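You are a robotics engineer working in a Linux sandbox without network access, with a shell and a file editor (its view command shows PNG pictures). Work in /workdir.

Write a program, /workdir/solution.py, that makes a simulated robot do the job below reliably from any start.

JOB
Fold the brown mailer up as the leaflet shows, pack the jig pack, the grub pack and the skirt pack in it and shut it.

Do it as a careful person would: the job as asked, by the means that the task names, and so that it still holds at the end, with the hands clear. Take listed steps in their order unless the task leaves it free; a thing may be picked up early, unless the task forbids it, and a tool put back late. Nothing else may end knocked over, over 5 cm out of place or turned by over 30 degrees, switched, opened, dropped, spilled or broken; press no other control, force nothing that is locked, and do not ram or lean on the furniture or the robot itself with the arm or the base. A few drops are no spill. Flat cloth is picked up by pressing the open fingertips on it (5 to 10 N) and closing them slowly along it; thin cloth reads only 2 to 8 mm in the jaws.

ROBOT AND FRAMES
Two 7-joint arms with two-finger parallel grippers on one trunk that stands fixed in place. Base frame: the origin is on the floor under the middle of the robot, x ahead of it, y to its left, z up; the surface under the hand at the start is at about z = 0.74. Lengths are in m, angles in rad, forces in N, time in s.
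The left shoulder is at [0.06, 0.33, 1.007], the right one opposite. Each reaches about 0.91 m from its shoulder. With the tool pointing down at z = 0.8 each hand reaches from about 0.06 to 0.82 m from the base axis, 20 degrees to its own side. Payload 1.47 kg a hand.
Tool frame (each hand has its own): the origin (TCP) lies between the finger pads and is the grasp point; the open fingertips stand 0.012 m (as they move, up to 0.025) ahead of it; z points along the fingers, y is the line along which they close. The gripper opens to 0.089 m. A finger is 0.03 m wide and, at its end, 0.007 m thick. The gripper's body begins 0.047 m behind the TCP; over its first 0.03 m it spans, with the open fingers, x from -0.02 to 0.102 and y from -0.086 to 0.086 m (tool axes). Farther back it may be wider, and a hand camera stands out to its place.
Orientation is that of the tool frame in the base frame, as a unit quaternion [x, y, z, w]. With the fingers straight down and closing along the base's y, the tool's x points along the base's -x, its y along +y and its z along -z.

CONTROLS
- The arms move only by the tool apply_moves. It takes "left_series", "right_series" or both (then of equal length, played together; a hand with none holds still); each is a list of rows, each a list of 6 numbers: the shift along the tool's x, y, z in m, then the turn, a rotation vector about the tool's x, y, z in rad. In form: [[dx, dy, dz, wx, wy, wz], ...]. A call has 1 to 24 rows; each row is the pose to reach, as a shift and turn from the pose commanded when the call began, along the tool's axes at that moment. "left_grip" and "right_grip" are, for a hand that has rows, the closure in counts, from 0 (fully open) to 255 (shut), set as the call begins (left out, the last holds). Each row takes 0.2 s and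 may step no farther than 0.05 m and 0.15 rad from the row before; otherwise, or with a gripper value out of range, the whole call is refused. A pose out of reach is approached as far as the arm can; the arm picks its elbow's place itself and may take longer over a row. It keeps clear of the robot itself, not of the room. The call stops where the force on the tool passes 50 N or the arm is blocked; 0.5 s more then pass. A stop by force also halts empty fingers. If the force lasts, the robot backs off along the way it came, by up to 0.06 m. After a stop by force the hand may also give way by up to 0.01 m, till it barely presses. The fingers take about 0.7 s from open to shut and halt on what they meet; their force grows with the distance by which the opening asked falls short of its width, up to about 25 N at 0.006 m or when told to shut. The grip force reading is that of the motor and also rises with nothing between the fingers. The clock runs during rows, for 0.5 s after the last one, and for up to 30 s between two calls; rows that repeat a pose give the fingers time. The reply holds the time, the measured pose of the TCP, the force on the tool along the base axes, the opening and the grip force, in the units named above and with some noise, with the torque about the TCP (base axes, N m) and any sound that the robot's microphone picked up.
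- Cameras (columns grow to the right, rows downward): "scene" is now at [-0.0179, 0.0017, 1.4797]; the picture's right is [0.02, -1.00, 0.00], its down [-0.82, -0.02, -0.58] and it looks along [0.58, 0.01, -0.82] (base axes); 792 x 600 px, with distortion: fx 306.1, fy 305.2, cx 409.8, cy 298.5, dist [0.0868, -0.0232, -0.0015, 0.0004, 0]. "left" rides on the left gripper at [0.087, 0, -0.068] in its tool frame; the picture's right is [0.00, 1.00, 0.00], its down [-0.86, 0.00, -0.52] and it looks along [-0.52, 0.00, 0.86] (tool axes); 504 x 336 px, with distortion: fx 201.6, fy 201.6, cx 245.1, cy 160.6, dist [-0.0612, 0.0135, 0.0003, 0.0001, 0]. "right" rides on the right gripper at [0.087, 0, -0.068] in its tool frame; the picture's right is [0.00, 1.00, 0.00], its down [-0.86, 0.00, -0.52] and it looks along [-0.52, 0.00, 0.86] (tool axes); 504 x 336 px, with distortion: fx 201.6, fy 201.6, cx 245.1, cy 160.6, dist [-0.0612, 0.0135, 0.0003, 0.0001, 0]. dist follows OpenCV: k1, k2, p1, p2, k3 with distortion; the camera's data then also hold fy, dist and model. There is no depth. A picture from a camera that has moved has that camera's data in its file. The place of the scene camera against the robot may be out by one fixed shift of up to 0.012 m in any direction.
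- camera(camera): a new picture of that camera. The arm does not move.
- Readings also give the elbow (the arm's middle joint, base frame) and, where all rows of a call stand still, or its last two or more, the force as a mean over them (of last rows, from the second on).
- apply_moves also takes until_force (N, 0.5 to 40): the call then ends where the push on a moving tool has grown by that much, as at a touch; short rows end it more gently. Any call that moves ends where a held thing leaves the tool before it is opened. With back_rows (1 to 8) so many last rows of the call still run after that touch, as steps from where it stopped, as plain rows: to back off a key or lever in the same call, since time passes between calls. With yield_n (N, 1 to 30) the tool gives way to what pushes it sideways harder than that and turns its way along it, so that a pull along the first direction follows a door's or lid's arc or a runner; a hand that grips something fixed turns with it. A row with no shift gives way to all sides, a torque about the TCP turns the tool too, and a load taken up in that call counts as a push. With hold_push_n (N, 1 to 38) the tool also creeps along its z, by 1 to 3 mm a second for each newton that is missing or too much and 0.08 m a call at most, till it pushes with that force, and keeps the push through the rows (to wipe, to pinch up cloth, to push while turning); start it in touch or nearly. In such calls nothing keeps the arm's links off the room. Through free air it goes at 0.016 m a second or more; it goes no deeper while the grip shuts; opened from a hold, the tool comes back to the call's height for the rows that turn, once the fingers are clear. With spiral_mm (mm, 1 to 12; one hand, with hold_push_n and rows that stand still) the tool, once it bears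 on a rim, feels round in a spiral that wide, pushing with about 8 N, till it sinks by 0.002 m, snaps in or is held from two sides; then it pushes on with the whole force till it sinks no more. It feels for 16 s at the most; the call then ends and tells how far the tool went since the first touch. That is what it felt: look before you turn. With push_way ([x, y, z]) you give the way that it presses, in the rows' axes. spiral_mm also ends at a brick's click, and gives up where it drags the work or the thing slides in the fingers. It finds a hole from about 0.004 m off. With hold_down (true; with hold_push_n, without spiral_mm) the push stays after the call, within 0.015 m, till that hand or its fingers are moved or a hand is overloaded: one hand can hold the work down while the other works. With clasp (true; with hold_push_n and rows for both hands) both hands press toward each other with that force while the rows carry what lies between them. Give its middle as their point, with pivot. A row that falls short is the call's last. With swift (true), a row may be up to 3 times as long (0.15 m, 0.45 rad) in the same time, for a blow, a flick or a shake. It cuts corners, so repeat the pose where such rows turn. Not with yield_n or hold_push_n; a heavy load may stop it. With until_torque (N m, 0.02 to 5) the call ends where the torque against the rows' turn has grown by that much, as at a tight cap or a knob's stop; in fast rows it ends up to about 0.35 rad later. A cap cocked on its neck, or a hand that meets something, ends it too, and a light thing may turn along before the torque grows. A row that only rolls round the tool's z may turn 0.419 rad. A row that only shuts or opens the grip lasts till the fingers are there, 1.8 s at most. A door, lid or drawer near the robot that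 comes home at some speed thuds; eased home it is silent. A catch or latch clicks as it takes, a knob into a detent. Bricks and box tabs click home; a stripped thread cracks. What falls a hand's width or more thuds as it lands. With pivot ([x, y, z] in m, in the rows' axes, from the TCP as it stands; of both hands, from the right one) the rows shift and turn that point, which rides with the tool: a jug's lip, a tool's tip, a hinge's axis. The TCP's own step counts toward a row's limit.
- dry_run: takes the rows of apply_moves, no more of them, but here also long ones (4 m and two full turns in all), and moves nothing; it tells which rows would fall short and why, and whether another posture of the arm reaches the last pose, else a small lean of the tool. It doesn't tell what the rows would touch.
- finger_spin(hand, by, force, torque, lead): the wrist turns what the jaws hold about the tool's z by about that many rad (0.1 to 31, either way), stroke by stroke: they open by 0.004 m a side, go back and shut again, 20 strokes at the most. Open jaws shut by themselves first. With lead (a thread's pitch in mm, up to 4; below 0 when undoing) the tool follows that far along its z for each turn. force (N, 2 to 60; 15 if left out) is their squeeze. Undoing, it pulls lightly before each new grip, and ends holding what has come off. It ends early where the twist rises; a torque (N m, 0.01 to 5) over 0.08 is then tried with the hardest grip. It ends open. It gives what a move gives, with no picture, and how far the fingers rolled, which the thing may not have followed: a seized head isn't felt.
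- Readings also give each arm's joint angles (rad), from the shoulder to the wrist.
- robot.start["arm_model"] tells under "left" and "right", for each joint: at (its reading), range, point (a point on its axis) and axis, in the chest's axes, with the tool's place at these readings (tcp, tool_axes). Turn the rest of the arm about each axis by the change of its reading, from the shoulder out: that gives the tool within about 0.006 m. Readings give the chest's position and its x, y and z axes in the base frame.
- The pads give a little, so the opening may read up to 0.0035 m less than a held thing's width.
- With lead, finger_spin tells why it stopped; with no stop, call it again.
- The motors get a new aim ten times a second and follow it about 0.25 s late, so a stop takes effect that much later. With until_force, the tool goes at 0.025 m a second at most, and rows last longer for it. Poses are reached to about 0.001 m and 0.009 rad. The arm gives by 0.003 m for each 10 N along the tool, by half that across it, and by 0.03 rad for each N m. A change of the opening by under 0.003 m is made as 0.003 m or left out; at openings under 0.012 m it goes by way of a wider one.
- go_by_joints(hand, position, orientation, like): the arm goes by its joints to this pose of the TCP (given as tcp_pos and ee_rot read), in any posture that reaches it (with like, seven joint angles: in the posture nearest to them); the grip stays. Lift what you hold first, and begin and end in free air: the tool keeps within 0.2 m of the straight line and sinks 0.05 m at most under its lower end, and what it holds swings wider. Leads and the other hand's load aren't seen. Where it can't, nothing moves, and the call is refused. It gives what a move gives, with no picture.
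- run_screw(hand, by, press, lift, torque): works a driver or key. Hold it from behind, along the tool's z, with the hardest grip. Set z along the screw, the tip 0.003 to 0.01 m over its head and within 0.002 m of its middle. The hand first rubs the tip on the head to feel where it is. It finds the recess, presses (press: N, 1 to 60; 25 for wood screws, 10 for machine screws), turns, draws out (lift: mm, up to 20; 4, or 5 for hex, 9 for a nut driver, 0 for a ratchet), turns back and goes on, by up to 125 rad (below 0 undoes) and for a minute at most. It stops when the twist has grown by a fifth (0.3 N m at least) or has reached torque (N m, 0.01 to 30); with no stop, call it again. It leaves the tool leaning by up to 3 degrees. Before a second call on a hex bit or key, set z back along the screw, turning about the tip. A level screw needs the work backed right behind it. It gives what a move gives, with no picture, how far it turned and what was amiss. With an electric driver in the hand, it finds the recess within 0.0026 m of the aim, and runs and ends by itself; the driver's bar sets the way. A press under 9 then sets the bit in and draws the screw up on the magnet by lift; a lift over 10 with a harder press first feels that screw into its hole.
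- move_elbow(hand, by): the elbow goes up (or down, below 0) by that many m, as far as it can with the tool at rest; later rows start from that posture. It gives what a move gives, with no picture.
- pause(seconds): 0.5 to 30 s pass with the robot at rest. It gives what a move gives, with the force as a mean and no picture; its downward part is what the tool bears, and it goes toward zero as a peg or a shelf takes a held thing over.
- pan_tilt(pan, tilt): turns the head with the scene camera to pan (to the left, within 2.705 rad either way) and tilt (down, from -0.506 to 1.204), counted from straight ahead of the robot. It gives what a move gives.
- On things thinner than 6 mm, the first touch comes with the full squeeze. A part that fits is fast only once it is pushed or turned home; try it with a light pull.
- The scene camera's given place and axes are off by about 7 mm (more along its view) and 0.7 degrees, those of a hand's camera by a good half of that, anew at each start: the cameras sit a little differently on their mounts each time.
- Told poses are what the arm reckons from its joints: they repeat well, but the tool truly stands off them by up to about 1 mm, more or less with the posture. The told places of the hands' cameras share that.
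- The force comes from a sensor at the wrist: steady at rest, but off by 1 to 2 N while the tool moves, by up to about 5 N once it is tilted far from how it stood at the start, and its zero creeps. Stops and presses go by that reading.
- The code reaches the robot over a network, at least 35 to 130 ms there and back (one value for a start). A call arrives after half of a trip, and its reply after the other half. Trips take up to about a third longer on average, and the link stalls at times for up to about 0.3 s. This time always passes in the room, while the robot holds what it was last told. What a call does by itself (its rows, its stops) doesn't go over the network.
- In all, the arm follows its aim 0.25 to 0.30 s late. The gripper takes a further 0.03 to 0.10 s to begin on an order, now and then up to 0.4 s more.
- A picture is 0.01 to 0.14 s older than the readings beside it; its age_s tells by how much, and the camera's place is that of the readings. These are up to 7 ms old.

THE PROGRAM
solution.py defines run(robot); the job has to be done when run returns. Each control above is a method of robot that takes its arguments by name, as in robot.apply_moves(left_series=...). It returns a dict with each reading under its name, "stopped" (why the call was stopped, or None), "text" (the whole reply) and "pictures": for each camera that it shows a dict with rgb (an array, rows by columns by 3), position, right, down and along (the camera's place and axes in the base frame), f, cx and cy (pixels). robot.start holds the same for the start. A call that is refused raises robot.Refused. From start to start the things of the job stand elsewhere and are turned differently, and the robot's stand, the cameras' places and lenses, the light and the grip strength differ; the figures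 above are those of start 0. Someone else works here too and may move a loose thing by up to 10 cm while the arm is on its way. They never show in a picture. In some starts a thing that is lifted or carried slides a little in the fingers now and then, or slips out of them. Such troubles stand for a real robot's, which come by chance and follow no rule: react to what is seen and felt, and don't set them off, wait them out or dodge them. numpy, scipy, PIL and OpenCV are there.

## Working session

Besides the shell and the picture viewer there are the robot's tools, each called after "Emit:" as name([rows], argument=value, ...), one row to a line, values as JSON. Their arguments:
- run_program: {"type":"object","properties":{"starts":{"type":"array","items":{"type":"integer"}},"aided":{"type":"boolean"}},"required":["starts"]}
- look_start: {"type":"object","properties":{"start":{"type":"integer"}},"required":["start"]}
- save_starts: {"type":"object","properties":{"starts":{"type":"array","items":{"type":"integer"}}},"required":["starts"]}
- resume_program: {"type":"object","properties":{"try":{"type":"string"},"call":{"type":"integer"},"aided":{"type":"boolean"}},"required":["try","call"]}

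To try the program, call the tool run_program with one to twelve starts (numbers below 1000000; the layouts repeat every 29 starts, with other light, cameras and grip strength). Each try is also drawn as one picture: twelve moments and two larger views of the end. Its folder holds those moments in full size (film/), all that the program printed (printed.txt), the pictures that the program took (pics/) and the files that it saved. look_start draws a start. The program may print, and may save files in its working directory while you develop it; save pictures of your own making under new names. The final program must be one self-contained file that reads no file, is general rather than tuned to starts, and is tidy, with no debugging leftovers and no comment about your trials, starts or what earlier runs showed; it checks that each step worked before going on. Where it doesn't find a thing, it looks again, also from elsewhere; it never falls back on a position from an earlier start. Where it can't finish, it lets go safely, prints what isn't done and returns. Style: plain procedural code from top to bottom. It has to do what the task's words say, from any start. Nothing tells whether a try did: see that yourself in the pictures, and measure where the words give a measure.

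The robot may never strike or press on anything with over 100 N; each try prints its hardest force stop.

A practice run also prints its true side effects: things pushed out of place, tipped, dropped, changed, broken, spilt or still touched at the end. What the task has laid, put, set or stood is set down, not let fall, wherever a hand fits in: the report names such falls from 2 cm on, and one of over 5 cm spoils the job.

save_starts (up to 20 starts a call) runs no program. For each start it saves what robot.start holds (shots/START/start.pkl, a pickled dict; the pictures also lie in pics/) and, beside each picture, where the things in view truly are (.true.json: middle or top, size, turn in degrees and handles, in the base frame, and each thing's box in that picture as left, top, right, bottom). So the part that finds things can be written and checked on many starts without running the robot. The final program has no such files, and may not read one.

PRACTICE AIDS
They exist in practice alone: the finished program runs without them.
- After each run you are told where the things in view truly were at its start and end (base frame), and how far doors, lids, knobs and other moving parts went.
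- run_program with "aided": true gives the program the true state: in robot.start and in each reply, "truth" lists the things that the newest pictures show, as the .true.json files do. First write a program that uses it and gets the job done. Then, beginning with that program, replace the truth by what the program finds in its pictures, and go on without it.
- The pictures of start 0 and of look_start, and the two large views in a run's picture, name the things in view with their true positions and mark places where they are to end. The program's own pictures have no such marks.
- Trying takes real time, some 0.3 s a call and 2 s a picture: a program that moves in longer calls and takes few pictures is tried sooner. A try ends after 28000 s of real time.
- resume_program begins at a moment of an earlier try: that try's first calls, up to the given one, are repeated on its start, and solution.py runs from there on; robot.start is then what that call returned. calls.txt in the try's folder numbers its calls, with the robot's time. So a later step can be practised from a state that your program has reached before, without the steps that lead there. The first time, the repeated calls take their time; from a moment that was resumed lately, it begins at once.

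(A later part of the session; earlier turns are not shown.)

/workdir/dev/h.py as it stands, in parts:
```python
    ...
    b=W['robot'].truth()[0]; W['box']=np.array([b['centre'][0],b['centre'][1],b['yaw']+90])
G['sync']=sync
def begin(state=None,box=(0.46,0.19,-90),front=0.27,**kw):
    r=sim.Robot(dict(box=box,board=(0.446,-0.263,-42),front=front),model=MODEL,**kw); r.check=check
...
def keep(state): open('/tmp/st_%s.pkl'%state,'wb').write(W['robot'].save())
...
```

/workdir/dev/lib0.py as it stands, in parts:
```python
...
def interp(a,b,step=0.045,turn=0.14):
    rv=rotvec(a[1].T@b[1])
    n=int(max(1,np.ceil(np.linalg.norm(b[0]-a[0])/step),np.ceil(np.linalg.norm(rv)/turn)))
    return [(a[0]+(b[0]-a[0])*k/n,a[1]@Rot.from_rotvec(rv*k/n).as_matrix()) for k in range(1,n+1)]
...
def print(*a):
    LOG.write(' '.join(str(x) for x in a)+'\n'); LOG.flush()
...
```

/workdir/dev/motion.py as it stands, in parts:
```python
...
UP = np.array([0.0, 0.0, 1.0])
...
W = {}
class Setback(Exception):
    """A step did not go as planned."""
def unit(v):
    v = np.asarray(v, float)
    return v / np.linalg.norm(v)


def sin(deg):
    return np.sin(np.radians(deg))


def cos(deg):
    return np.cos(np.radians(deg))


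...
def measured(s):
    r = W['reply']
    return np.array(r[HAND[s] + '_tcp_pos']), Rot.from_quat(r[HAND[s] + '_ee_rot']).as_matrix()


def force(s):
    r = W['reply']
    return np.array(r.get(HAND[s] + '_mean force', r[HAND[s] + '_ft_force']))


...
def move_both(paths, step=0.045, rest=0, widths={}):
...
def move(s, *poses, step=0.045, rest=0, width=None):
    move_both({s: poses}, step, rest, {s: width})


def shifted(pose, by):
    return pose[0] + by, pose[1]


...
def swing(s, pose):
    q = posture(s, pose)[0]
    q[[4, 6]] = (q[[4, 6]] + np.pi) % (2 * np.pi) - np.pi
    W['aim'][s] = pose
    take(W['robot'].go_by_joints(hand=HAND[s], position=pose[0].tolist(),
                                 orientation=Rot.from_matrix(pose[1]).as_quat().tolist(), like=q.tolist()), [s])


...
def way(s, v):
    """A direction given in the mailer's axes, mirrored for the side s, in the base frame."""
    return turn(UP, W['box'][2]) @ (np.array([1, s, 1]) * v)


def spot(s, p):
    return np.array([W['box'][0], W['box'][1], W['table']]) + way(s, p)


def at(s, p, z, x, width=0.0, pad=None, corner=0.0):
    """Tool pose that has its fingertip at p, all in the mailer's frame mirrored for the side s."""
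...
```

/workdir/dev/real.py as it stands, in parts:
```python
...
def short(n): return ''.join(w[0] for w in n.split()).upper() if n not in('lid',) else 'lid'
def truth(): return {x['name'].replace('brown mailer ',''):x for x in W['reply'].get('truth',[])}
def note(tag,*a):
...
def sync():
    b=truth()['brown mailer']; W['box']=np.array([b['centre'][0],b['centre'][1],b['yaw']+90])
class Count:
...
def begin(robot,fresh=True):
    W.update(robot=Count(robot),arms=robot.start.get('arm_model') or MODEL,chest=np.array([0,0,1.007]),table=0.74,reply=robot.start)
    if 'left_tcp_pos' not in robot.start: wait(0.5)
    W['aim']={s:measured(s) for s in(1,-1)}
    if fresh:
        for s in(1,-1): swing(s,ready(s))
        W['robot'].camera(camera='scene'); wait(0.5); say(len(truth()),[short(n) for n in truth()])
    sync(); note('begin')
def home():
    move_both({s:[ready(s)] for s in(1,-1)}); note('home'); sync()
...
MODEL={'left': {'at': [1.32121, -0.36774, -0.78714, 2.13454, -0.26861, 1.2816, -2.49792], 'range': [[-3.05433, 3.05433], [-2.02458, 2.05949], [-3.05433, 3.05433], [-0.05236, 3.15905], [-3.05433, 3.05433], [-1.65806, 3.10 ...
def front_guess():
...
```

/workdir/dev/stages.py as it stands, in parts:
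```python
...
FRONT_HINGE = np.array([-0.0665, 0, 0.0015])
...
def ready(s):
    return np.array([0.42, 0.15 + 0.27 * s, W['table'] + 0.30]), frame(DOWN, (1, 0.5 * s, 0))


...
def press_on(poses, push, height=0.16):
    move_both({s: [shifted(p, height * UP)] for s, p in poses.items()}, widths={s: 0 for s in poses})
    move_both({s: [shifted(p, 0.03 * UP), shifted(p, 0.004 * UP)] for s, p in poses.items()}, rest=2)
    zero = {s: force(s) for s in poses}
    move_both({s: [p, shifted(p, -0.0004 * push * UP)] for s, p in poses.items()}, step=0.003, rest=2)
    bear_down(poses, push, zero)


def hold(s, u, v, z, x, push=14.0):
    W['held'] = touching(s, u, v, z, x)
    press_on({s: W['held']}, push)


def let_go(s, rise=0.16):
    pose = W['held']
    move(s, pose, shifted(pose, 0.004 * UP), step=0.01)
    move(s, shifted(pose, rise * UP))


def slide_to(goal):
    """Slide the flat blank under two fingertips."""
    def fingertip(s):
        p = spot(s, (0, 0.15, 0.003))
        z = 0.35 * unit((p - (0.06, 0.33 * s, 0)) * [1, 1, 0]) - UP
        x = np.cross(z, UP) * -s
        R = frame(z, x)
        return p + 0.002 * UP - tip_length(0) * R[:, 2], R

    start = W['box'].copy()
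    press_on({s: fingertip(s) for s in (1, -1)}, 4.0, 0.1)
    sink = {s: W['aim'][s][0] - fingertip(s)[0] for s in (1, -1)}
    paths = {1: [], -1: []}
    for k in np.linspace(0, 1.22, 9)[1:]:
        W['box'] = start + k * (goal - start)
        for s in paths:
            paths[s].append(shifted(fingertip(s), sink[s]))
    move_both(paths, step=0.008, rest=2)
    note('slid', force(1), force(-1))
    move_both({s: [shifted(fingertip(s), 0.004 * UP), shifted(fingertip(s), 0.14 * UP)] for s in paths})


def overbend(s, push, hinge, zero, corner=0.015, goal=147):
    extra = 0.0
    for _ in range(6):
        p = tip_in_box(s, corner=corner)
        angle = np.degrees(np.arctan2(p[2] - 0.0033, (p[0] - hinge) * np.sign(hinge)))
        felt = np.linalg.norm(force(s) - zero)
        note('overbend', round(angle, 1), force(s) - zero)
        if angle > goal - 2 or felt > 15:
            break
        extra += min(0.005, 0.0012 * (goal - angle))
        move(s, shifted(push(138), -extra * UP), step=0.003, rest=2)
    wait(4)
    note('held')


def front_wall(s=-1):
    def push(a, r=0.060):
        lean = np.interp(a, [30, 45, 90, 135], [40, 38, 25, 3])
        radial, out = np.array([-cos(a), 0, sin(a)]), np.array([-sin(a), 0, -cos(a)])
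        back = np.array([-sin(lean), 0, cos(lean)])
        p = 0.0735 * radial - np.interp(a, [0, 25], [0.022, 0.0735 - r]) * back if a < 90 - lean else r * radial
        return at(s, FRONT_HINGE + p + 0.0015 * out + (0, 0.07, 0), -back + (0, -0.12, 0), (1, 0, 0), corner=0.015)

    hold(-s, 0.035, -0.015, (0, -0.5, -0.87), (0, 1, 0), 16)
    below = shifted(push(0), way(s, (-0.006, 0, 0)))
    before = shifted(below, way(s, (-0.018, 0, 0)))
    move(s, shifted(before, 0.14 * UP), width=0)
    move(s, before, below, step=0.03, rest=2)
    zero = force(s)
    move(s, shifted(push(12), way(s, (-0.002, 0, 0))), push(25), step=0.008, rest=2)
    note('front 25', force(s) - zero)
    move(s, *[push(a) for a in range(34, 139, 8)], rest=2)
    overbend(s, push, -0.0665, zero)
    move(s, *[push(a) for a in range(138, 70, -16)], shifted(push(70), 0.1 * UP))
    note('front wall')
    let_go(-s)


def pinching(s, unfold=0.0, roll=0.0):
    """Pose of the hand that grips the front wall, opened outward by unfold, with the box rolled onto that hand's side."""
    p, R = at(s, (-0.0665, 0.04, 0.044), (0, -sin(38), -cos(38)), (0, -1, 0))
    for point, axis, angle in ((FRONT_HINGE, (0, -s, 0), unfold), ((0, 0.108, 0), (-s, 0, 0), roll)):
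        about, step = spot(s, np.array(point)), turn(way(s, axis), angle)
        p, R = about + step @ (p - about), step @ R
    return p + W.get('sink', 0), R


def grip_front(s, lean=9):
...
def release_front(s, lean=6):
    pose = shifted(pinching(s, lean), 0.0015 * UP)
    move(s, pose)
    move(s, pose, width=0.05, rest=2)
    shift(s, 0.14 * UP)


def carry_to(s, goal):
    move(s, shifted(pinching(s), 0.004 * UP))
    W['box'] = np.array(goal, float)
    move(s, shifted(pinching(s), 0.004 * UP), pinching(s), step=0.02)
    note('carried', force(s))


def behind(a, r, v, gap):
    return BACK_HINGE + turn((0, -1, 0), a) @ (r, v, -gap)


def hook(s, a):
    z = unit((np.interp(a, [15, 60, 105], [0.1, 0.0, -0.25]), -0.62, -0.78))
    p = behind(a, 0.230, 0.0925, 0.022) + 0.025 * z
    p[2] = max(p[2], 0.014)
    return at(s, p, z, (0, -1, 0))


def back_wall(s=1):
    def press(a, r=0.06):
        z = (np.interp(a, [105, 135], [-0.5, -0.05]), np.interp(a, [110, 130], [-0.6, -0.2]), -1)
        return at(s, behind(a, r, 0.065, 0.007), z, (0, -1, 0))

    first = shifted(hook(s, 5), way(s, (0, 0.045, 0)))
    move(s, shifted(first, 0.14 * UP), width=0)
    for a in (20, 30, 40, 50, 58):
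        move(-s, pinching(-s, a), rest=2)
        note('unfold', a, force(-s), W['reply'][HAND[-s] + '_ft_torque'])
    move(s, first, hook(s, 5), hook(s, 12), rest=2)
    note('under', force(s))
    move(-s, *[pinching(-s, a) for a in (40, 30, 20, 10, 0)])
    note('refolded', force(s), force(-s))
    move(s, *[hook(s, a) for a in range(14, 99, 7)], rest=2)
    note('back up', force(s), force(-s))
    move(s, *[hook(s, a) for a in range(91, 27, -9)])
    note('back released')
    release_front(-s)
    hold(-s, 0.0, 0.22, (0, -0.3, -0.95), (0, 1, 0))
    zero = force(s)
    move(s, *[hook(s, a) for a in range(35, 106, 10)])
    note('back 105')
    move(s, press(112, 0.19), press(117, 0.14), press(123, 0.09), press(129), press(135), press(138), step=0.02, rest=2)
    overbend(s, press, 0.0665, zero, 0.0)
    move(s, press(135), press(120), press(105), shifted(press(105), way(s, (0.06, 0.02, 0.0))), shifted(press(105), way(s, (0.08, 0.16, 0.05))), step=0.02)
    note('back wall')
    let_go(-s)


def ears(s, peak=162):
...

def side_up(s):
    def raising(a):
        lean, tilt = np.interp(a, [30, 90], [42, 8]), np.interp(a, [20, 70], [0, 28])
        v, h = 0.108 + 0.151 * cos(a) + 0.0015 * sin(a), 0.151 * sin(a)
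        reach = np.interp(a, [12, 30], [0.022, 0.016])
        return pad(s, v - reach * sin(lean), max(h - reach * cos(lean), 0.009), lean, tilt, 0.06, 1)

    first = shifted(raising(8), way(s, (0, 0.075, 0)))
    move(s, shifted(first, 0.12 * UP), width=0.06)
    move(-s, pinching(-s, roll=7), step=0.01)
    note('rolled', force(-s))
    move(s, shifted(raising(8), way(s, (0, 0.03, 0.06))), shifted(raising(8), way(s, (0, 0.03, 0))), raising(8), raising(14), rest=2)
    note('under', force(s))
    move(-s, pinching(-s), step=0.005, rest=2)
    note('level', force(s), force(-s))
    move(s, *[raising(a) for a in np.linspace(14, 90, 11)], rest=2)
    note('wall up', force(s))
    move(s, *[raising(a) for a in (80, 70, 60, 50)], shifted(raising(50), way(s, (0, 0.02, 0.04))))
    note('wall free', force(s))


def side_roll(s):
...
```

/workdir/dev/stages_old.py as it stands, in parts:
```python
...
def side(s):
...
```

```bash
cd /workdir; python - <<'EOF'
s=open('/workdir/dev/stages.py').read()
i=s.index("def slide_to"); j=s.index("def overbend")
s=s[:i]+'''def from_shoulder(s, p):
    return np.hypot(p[0] - 0.06, p[1] - 0.33 * s)


def leading(s, goal):
    """1 if this side of the blank has to go toward the front to reach the goal, else -1."""
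    start = W['box']
    before, ahead = spot(s, (0, 0.175, 0)), way(s, (1, 0, 0))
    W['box'] = goal
    travel = (spot(s, (0, 0.175, 0)) - before) @ (ahead + way(s, (1, 0, 0)))
    W['box'] = start
    return 1 if travel < 0 else -1


def slide_to(goal):
    """Push the flat blank with a fingertip in a corner between side flap and ear on either side."""
    def fingertip(s, clear=0.0):
        p = np.array([ends[s] * (0.068 + clear), 0.177 + clear, 0])
        tilt = np.interp(from_shoulder(s, spot(s, p)), [0.2, 0.32, 0.6, 0.74], [-20, 0, 0, 26])
        pose = at(s, p, (sin(tilt), 0, -cos(tilt)), (1, 0, 0), corner=-0.015 * ends[s])
        return shifted(pose, UP * 0.03 * max(0, -ends[s] * sin(tilt)))

    start = W['box'].copy()
    ends = {s: leading(s, goal) for s in (1, -1)}
    press_on({s: fingertip(s, 0.009) for s in ends}, 1.5, 0.1)
    sink = {s: W['aim'][s][0] - fingertip(s, 0.009)[0] for s in ends}
    paths = {s: [] for s in ends}
    for k in np.linspace(0, 1, 9):
        W['box'] = start + k * (goal - start)
        for s in ends:
            paths[s].append(shifted(fingertip(s), sink[s]))
    move_both(paths, step=0.012, rest=2)
    note('slid', force(1), force(-1), ends)
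    move_both({s: [shifted(fingertip(s, 0.004), 0.004 * UP), shifted(fingertip(s, 0.004), 0.14 * UP)] for s in ends})


def bring_to_edge(front):
    goal = np.array([front + 0.105, 0.19, 0])
    for _ in range(5):
        if np.all(np.abs(W['box'] - goal) < [0.007, 0.02, 4]):
            return
        direct = all(leading(s, goal) == 1 for s in (1, -1))
        slide_to(goal if direct else goal + (0.06, 0, 0))
        sync()
    raise Setback('the blank could not be slid to the table edge')


'''+s[j:]
i=s.index("def front_wall"); j=s.index("def pinching")
s=s[:i]+'''def front_wall(s=-1):
    def push(a, r=0.060):
        lean = np.interp(a, [45, 90, 135], [38, 25, 3])
        radial, out = np.array([-cos(a), 0, sin(a)]), np.array([-sin(a), 0, -cos(a)])
        back = np.array([-sin(lean), 0, cos(lean)])
        p = 0.0735 * radial - np.interp(a, [0, 25], [0.024, 0.0735 - r]) * back if a < 90 - lean else r * radial
        return at(s, FRONT_HINGE + p + 0.0015 * out + (0, 0.07, 0), -back + (0, -0.12, 0), (1, 0, 0), corner=0.015)

    hold(-s, 0.016, 0.0, (0, -0.5, -0.87), (1, 0, 0), 15)
    before = at(s, (-0.149, 0.07, -0.02), (0.1, -0.12, -1), (1, 0, 0), corner=0.015)
    move(s, shifted(before, 0.15 * UP), width=0)
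    move(s, before, shifted(push(0), way(s, (-0.003, 0, -0.003))), step=0.03, rest=2)
    zero = force(s)
    move(s, shifted(push(12), way(s, (-0.001, 0, 0))), push(25), step=0.008, rest=2)
    note('front 25', force(s) - zero)
    move(s, *[push(a) for a in range(34, 139, 8)], rest=2)
    overbend(s, push, -0.0665, zero)
    move(s, *[push(a) for a in range(138, 70, -16)], shifted(push(70), 0.1 * UP))
    note('front wall')
    let_go(-s)


'''+s[j:]
s=s.replace('''def pinching(s, unfold=0.0, roll=0.0):''','''def pinching(s, unfold=0.0, roll=0.0, foot=0.26):''').replace("((0, 0.108, 0), (-s, 0, 0), roll)","((0, foot, 0), (-s, 0, 0), roll)")
i=s.index("def hook"); j=s.index("    release_front(-s)\n    hold(-s, 0.0, 0.22")
s=s[:i]+'''def hook(s, a, out=0.0):
    """Shut fingers under the rim of the lid's wing, with the back wall raised by a."""
    z = unit((np.interp(a, [15, 60, 105], [0.1, 0.0, -0.25]), -0.7, -0.7))
    p = behind(a, 0.150, 0.1605 + out, np.interp(a, [20, 70], [0.0, 0.007])) + 0.02 * z
    p[2] = max(p[2], 0.026)
    return at(s, p, z, (0, -1, 0), corner=np.interp(a, [20, 80], [0.015, 0.0]))


def back_wall(s=1):
    def press(a, r=0.06):
        z = (np.interp(a, [105, 135], [-0.5, -0.05]), np.interp(a, [110, 130], [-0.6, -0.2]), -1)
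        return at(s, behind(a, r, 0.065, 0.007), z, (0, -1, 0))

    move(s, shifted(hook(s, 5, 0.03), 0.14 * UP), width=0)
    move(-s, pinching(-s, roll=10), step=0.012, rest=2)
    note('tilted', force(-s), zs())
    move(s, hook(s, 5, 0.03), hook(s, 5), hook(s, 20), rest=2)
    note('under', force(s))
    move(-s, pinching(-s), step=0.008, rest=2)
    note('level', force(s), force(-s))
    for a in (35, 50, 65, 80, 98):
        move(s, hook(s, a - 8), hook(s, a), rest=2)
        note('back up', a, force(s), force(-s))
    move(s, *[hook(s, a) for a in range(91, 35, -9)])
    note('back released')
'''+s[j:]
s=s.replace("[hook(s, a) for a in range(35, 106, 10)]","[hook(s, a) for a in range(45, 106, 10)]")
s=s.replace("move(s, press(112, 0.19), press(117, 0.14), press(123, 0.09)","move(s, press(112, 0.15), press(117, 0.12), press(123, 0.09)")
s=s.replace("def side_up(s):","def side_up(s, foot):").replace("pinching(-s, roll=7), step=0.01","pinching(-s, 0, 7, foot), step=0.01")
open('/workdir/dev/stages.py','w').write(s)
s=open('/workdir/dev/h.py').read()
s=s.replace("G['sync']=sync","G['sync']=sync\nG['zs']=lambda: {short(n):round(W['robot'].d.geom(n).xpos[2]-0.7415,3) for n in('left lid wing','tuck flap')}")
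open('/workdir/dev/h.py','w').write(s)
open('/workdir/dev/real.py','a').write('''def zs(): return {short(n):round(x['centre'][2]-0.7415,3) for n,x in truth().items() if 'now' in x}
def fresh(robot):
    W.update(robot=Count(robot),arms=robot.start.get('arm_model') or MODEL,chest=np.array([0,0,1.007]),table=0.74,reply=robot.start)
    W['aim']={s:measured(s) for s in(1,-1)}
    for s in(1,-1): swing(s,(np.array([0.40,0.15+0.4*s,1.1]),ready(s)[1]))
    W['front']=front_guess(); sync(); note('begin')
''')
EOF
cat > /tmp/t.py <<'EOF'
exec(open('/workdir/dev/h.py').read())
r=begin(box=(0.6,0.224,-144),front=0.34)
try:
    bring_to_edge(0.34)
    front_wall(); sync(); keep('front')
    grip_front(-1); carry_to(-1,(0.46,0.19,0)); back_wall(); home(); keep('back')
    grip_front(-1); ears(1); release_front(-1); home(); grip_front(1); carry_to(1,(0.46,0.25,0)); ears(-1); keep('ears')
    r.flap=False; side_up(-1,0.26); keep('sideup'); side_roll(-1); keep('side')
except Setback as e: note('SETBACK',e)
EOF
time python /tmp/t.py | sed 's/, front wall|. link ~[0-9]mm//; s/front wall|. tip [0-9]*N//'
```

```text
 15.8 SETBACK stopped in row 12 (right hand): the force on the tool passed its limit (0.558, 0.217, -31.4, 0.0) || R tip|table 26N, L tip|L wall top 3N, L outer wall|L tip 4N, R front ear|R tip 2N, R outer wall|R tip 3N, L back ear|L tip 4N
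real	0m2.613s
user	0m2.661s
sys	0m0.072s
```

```bash
cd /workdir; cat > /tmp/t2.py <<'EOF'
exec(open('/workdir/dev/h.py').read())
r=begin(box=(0.6,0.224,-144),front=0.34)
tick=r.tick
def t(x):
    tick(x)
    if r.d.time>11 and r.n%10==0: print(round(r.d.time,1),r.F['right'][:3].round(1),r.pose('right')[0],r.aim['right'][0],r.F['left'][:3].round(1))
r.tick=t
try: bring_to_edge(0.34)
except Setback as e: note('SETBACK',e)
EOF
python /tmp/t2.py
```

```text
11.2 [ 0. -0.  0.] [0.3949 0.1899 0.7644] [0.3949 0.1899 0.7644] [ 0.  -0.   0.1]
11.4 [0.2 0.2 0.9] [0.3949 0.1899 0.7644] [0.3948 0.1898 0.7639] [ 0.3 -0.   0.9]
11.6 [0.3 0.4 1.6] [0.3949 0.1899 0.7644] [0.3947 0.1897 0.7635] [ 0.5 -0.   1.6]
11.8 [0.3 0.5 1.7] [0.3949 0.1899 0.7644] [0.3947 0.1897 0.7634] [ 0.5 -0.   1.7]
12.0 [0.3 0.5 1.7] [0.3949 0.1899 0.7644] [0.3947 0.1897 0.7634] [ 0.5 -0.   1.7]
12.2 [0.3 0.5 1.7] [0.3949 0.1899 0.7644] [0.3947 0.1897 0.7634] [ 0.5 -0.   1.7]
12.4 [0.3 0.5 1.7] [0.3949 0.1899 0.7644] [0.3947 0.1897 0.7634] [ 0.5 -0.   1.7]
12.6 [0. 0. 0.] [0.3957 0.1897 0.7644] [0.3978 0.1892 0.7635] [0. 0. 0.]
12.8 [0. 0. 0.] [0.4007 0.1889 0.7645] [0.4035 0.1885 0.7636] [0. 0. 0.]
13.0 [0. 0. 0.] [0.4049 0.1863 0.7645] [0.4056 0.1834 0.7635] [0. 0. 0.]
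13.2 [-1.4 -0.4 -0.2] [0.4048 0.1788 0.7644] [0.4044 0.1749 0.7632] [ 2.5 -0.4  3. ]
13.4 [-0.6 -0.3 -0.1] [0.4029 0.1696 0.764 ] [0.4027 0.1657 0.763 ] [ 1.8 -0.4  2.6]
13.6 [-0.7 -0.1  0.1] [0.4014 0.1606 0.7639] [0.4012 0.1568 0.7628] [ 1.9 -0.8  3.5]
13.8 [-0.7 -0.3 -0.4] [0.4001 0.1519 0.7638] [0.4    0.1482 0.7628] [ 1.8 -0.7  3.3]
14.0 [-0.6 -0.2 -0.3] [0.3988 0.1433 0.7638] [0.3987 0.1396 0.7628] [ 1.9 -0.8  3.9]
14.2 [-0.3 -0.1 -0.2] [0.3979 0.1349 0.7638] [0.3979 0.1312 0.7628] [ 1.8 -0.8  4.3]
14.4 [-0.3 -0.1 -0.3] [0.3974 0.1266 0.7638] [0.3975 0.123  0.7628] [ 1.6 -0.8  3.6]
14.6 [-0.4 -0.3 -0.3] [0.397  0.1183 0.7638] [0.3971 0.1148 0.7628] [ 1.8 -0.5  3.3]
14.8 [-0.2 -0.1 -0.2] [0.3969 0.1112 0.7638] [0.397  0.1113 0.7633] [ 0.7 -0.1  1.1]
15.0 [-0.1 -0.2  0.1] [0.3968 0.1123 0.7638] [0.3969 0.113  0.7637] [-0.1  0.3  0.6]
15.2 [-0.1 -0.2 -0. ] [0.3968 0.113  0.7638] [0.3969 0.1132 0.7638] [-0.1  0.2  0.3]
15.4 [-0.1 -0.3  0.2] [0.3968 0.1131 0.7638] [0.3969 0.1132 0.7638] [-0.1  0.3  0.2]
15.6 [-0.1 -0.2 -0. ] [0.3968 0.1131 0.7638] [0.3969 0.1133 0.7638] [-0.1  0.2  0.2]
15.8 [-0.1 -0.2  0. ] [0.3968 0.1132 0.7638] [0.3969 0.1133 0.7638] [-0.   0.2  0.2]
 15.8 SETBACK stopped in row 12 (right hand): the force on the tool passed its limit (0.558, 0.217, -31.4, 0.0) || R tip|table 26N, L tip|L wall top 3N, L outer wall|L tip 4N, R front ear|R tip 2N, R outer wall|R tip 3N, L back ear|L tip 4N
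```

```bash
cd /workdir; ls; ls dev runs; wc -l dev/*.py; cat dev/motion.py
```

```text
__pycache__
dev
pics
runs
shots
solution.py
start0
dev:
a.png
build.sh
exp.py
h.py
kin.py
lib0.py
m0.png
m1.png
main.py
motion.py
real.py
sim.py
stages.py
stages_old.py
vis.py

runs:
002_start1
003_start1
004_start1
005_start1
006_start1
007_start1
008_start1
009_start1
010_start1
011_start1
012_start1
013_start1
014_start1
015_start1
016_start1
017_start1
018_start1
019_start1
020_start1
021_start1
022_start1
023_start1
024_start1
025_start1
026_start1
026_start4
026_start5
027_start1
027_start14
028_start14
028_start15
029_start5
   21 dev/exp.py
   47 dev/h.py
   17 dev/kin.py
  118 dev/lib0.py
   37 dev/main.py
  190 dev/motion.py
   74 dev/real.py
  239 dev/sim.py
  284 dev/stages.py
  213 dev/stages_old.py
   16 dev/vis.py
 1256 total
import numpy as np
import cv2
from scipy.spatial.transform import Rotation as Rot

UP = np.array([0.0, 0.0, 1.0])
HAND = {1: 'left', -1: 'right'}
WIDTHS = [0, .0024, .0056, .0095, .0156, .0257, .0367, .0467, .0576, .0677, .0789, .0888]
COUNTS = [255, 250, 240, 230, 210, 180, 150, 120, 90, 60, 30, 0]

W = {}


class Setback(Exception):
    """A step did not go as planned."""


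def unit(v):
    v = np.asarray(v, float)
    return v / np.linalg.norm(v)


def sin(deg):
    return np.sin(np.radians(deg))


def cos(deg):
    return np.cos(np.radians(deg))


def turn(axis, deg):
    return Rot.from_rotvec(unit(axis) * np.radians(deg)).as_matrix()


def rotvec(R):
    return Rot.from_matrix(R).as_rotvec()


def frame(z, x):
    z = unit(z)
    x = unit(np.asarray(x, float) - z * np.dot(x, z))
    return np.column_stack([x, np.cross(z, x), z])


def tip_length(width):
    """How far the fingertips stand ahead of the TCP at this opening."""
    return np.sqrt(0.055 ** 2 - (width / 2 - 0.009) ** 2) - 0.0299


def measured(s):
    r = W['reply']
    return np.array(r[HAND[s] + '_tcp_pos']), Rot.from_quat(r[HAND[s] + '_ee_rot']).as_matrix()


def force(s):
    r = W['reply']
    return np.array(r.get(HAND[s] + '_mean force', r[HAND[s] + '_ft_force']))


def opening(s):
    return W['reply'][HAND[s] + '_width']


def arm_pose(s, q):
    arm = W['arms'][HAND[s]]
    R, t, points, axes = np.eye(3), np.zeros(3), [], []
    for axis, point, angle in zip(arm['axis'], np.array(arm['point']), q - arm['at']):
        points.append(R @ point + t + W['chest'])
        axes.append(R @ unit(axis))
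        step = turn(axis, np.degrees(angle))
        t, R = t + R @ (point - step @ point), R @ step
    return R @ arm['tcp'] + t + W['chest'], R @ np.array(arm['tool_axes']).T, np.array(points), np.array(axes)


def posture(s, pose, q=None):
    """Joint angles for a pose, with the elbow straight above the line from shoulder to wrist."""
    p, R = pose
    if q is None:
        wrist = p - 0.247 * R[:, 2] - W['chest'] - W['arms'][HAND[s]]['point'][0]
        q = np.array([-s * np.arctan2(wrist[1], wrist[0]), 0.4, 0, 1.7, 0, 1.0, 0])
        left_over = arm_pose(s, q)[1].T @ R
        q[6] = -s * np.arctan2(left_over[1, 0], left_over[0, 0])
    free = [0, 1, 3, 4, 5, 6]
    for _ in range(100):
        at, axes_at, points, axes = arm_pose(s, q)
        error = np.r_[p - at, 0.3 * rotvec(R @ axes_at.T)]
        if np.linalg.norm(error) < 3e-4:
            break
        J = np.vstack([np.cross(axes, at - points).T, 0.3 * axes.T])[:, free]
        dq = J.T @ np.linalg.solve(J @ J.T + 1e-4 * np.eye(6), error)
        q[free] += dq * min(1, 0.3 / np.abs(dq).max())
    return q, np.linalg.norm(error)


def take(reply, hands):
    W['reply'] = reply
    if reply['stopped'] or any('out of reach' in key for key in reply):
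        for s in (1, -1):
            W['aim'][s] = measured(s)
        raise Setback(reply['stopped'] or 'a pose was out of reach')


def split(s, R):
    """An orientation as a tilt from straight down and a heading that keeps the wrist off its stop."""
    axis = np.cross(-UP, R[:, 2])
    tilt = axis * np.arccos(np.clip(-R[2, 2], -1, 1)) / max(np.linalg.norm(axis), 1e-9)
    x = Rot.from_rotvec(-tilt).apply(R[:, 0])
    stop = np.radians(165 if s == 1 else 225)
    return np.r_[tilt, stop - (stop - np.arctan2(x[1], x[0])) % (2 * np.pi)]


def joined(parts):
    return Rot.from_rotvec(parts[:3]).as_matrix() @ frame(-UP, (np.cos(parts[3]), np.sin(parts[3]), 0))


def rows_through(s, poses, step):
    rows, (p0, R0) = [], W['aim'][s]
    for p, R in poses:
        a, b = split(s, R0), split(s, R)
        n = int(max(1, np.ceil(np.linalg.norm(p - p0) / step)))
        while True:
            Rs = [joined(a + (b - a) * k / n) for k in range(n + 1)]
            if all(np.linalg.norm(rotvec(A.T @ B)) < 0.145 for A, B in zip(Rs, Rs[1:])):
                break
            n += 1
        rows += [(p0 + (p - p0) * k / n, Rs[k]) for k in range(1, n + 1)]
        p0, R0 = p, R
    return rows


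def move_both(paths, step=0.045, rest=0, widths={}):
    rows = {s: rows_through(s, poses, step) for s, poses in paths.items()}
    n = max(map(len, rows.values())) + rest
    rows = {s: r + r[-1:] * (n - len(r)) for s, r in rows.items()}
    for i in range(0, n, 24):
        call = {}
        for s in rows:
            p0, R0 = W['aim'][s]
            call[HAND[s] + '_series'] = [np.r_[R0.T @ (p - p0), rotvec(R0.T @ R)].tolist() for p, R in rows[s][i:i + 24]]
            W['aim'][s] = rows[s][i:i + 24][-1]
            if widths.get(s) is not None:
                call[HAND[s] + '_grip'] = int(round(np.interp(widths[s], WIDTHS, COUNTS)))
        take(W['robot'].apply_moves(**call), rows)


def move(s, *poses, step=0.045, rest=0, width=None):
    move_both({s: poses}, step, rest, {s: width})


def shifted(pose, by):
    return pose[0] + by, pose[1]


def shift(s, by, **how):
    move(s, shifted(W['aim'][s], by), **how)


def swing(s, pose):
    q = posture(s, pose)[0]
    q[[4, 6]] = (q[[4, 6]] + np.pi) % (2 * np.pi) - np.pi
    W['aim'][s] = pose
    take(W['robot'].go_by_joints(hand=HAND[s], position=pose[0].tolist(),
                                 orientation=Rot.from_matrix(pose[1]).as_quat().tolist(), like=q.tolist()), [s])


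def wait(seconds):
    take(W['robot'].pause(seconds=seconds), [])


def way(s, v):
    """A direction given in the mailer's axes, mirrored for the side s, in the base frame."""
    return turn(UP, W['box'][2]) @ (np.array([1, s, 1]) * v)


def spot(s, p):
    return np.array([W['box'][0], W['box'][1], W['table']]) + way(s, p)


def at(s, p, z, x, width=0.0, pad=None, corner=0.0):
    """Tool pose that has its fingertip at p, all in the mailer's frame mirrored for the side s."""
    R = frame(way(s, z), way(s, x))
    tcp = spot(s, p) - tip_length(width) * R[:, 2] - corner * R[:, 0]
    if pad is not None:
        tcp -= width / 2 * R[:, 1] * np.sign(R[:, 1] @ way(s, pad))
    return tcp, R


def tip_in_box(s, width=0.0, corner=0.0):
    p, R = measured(s)
    tip = p + tip_length(width) * R[:, 2] + corner * R[:, 0]
    return np.array([1, s, 1]) * (turn(UP, -W['box'][2]) @ (tip - spot(s, np.zeros(3))))
```

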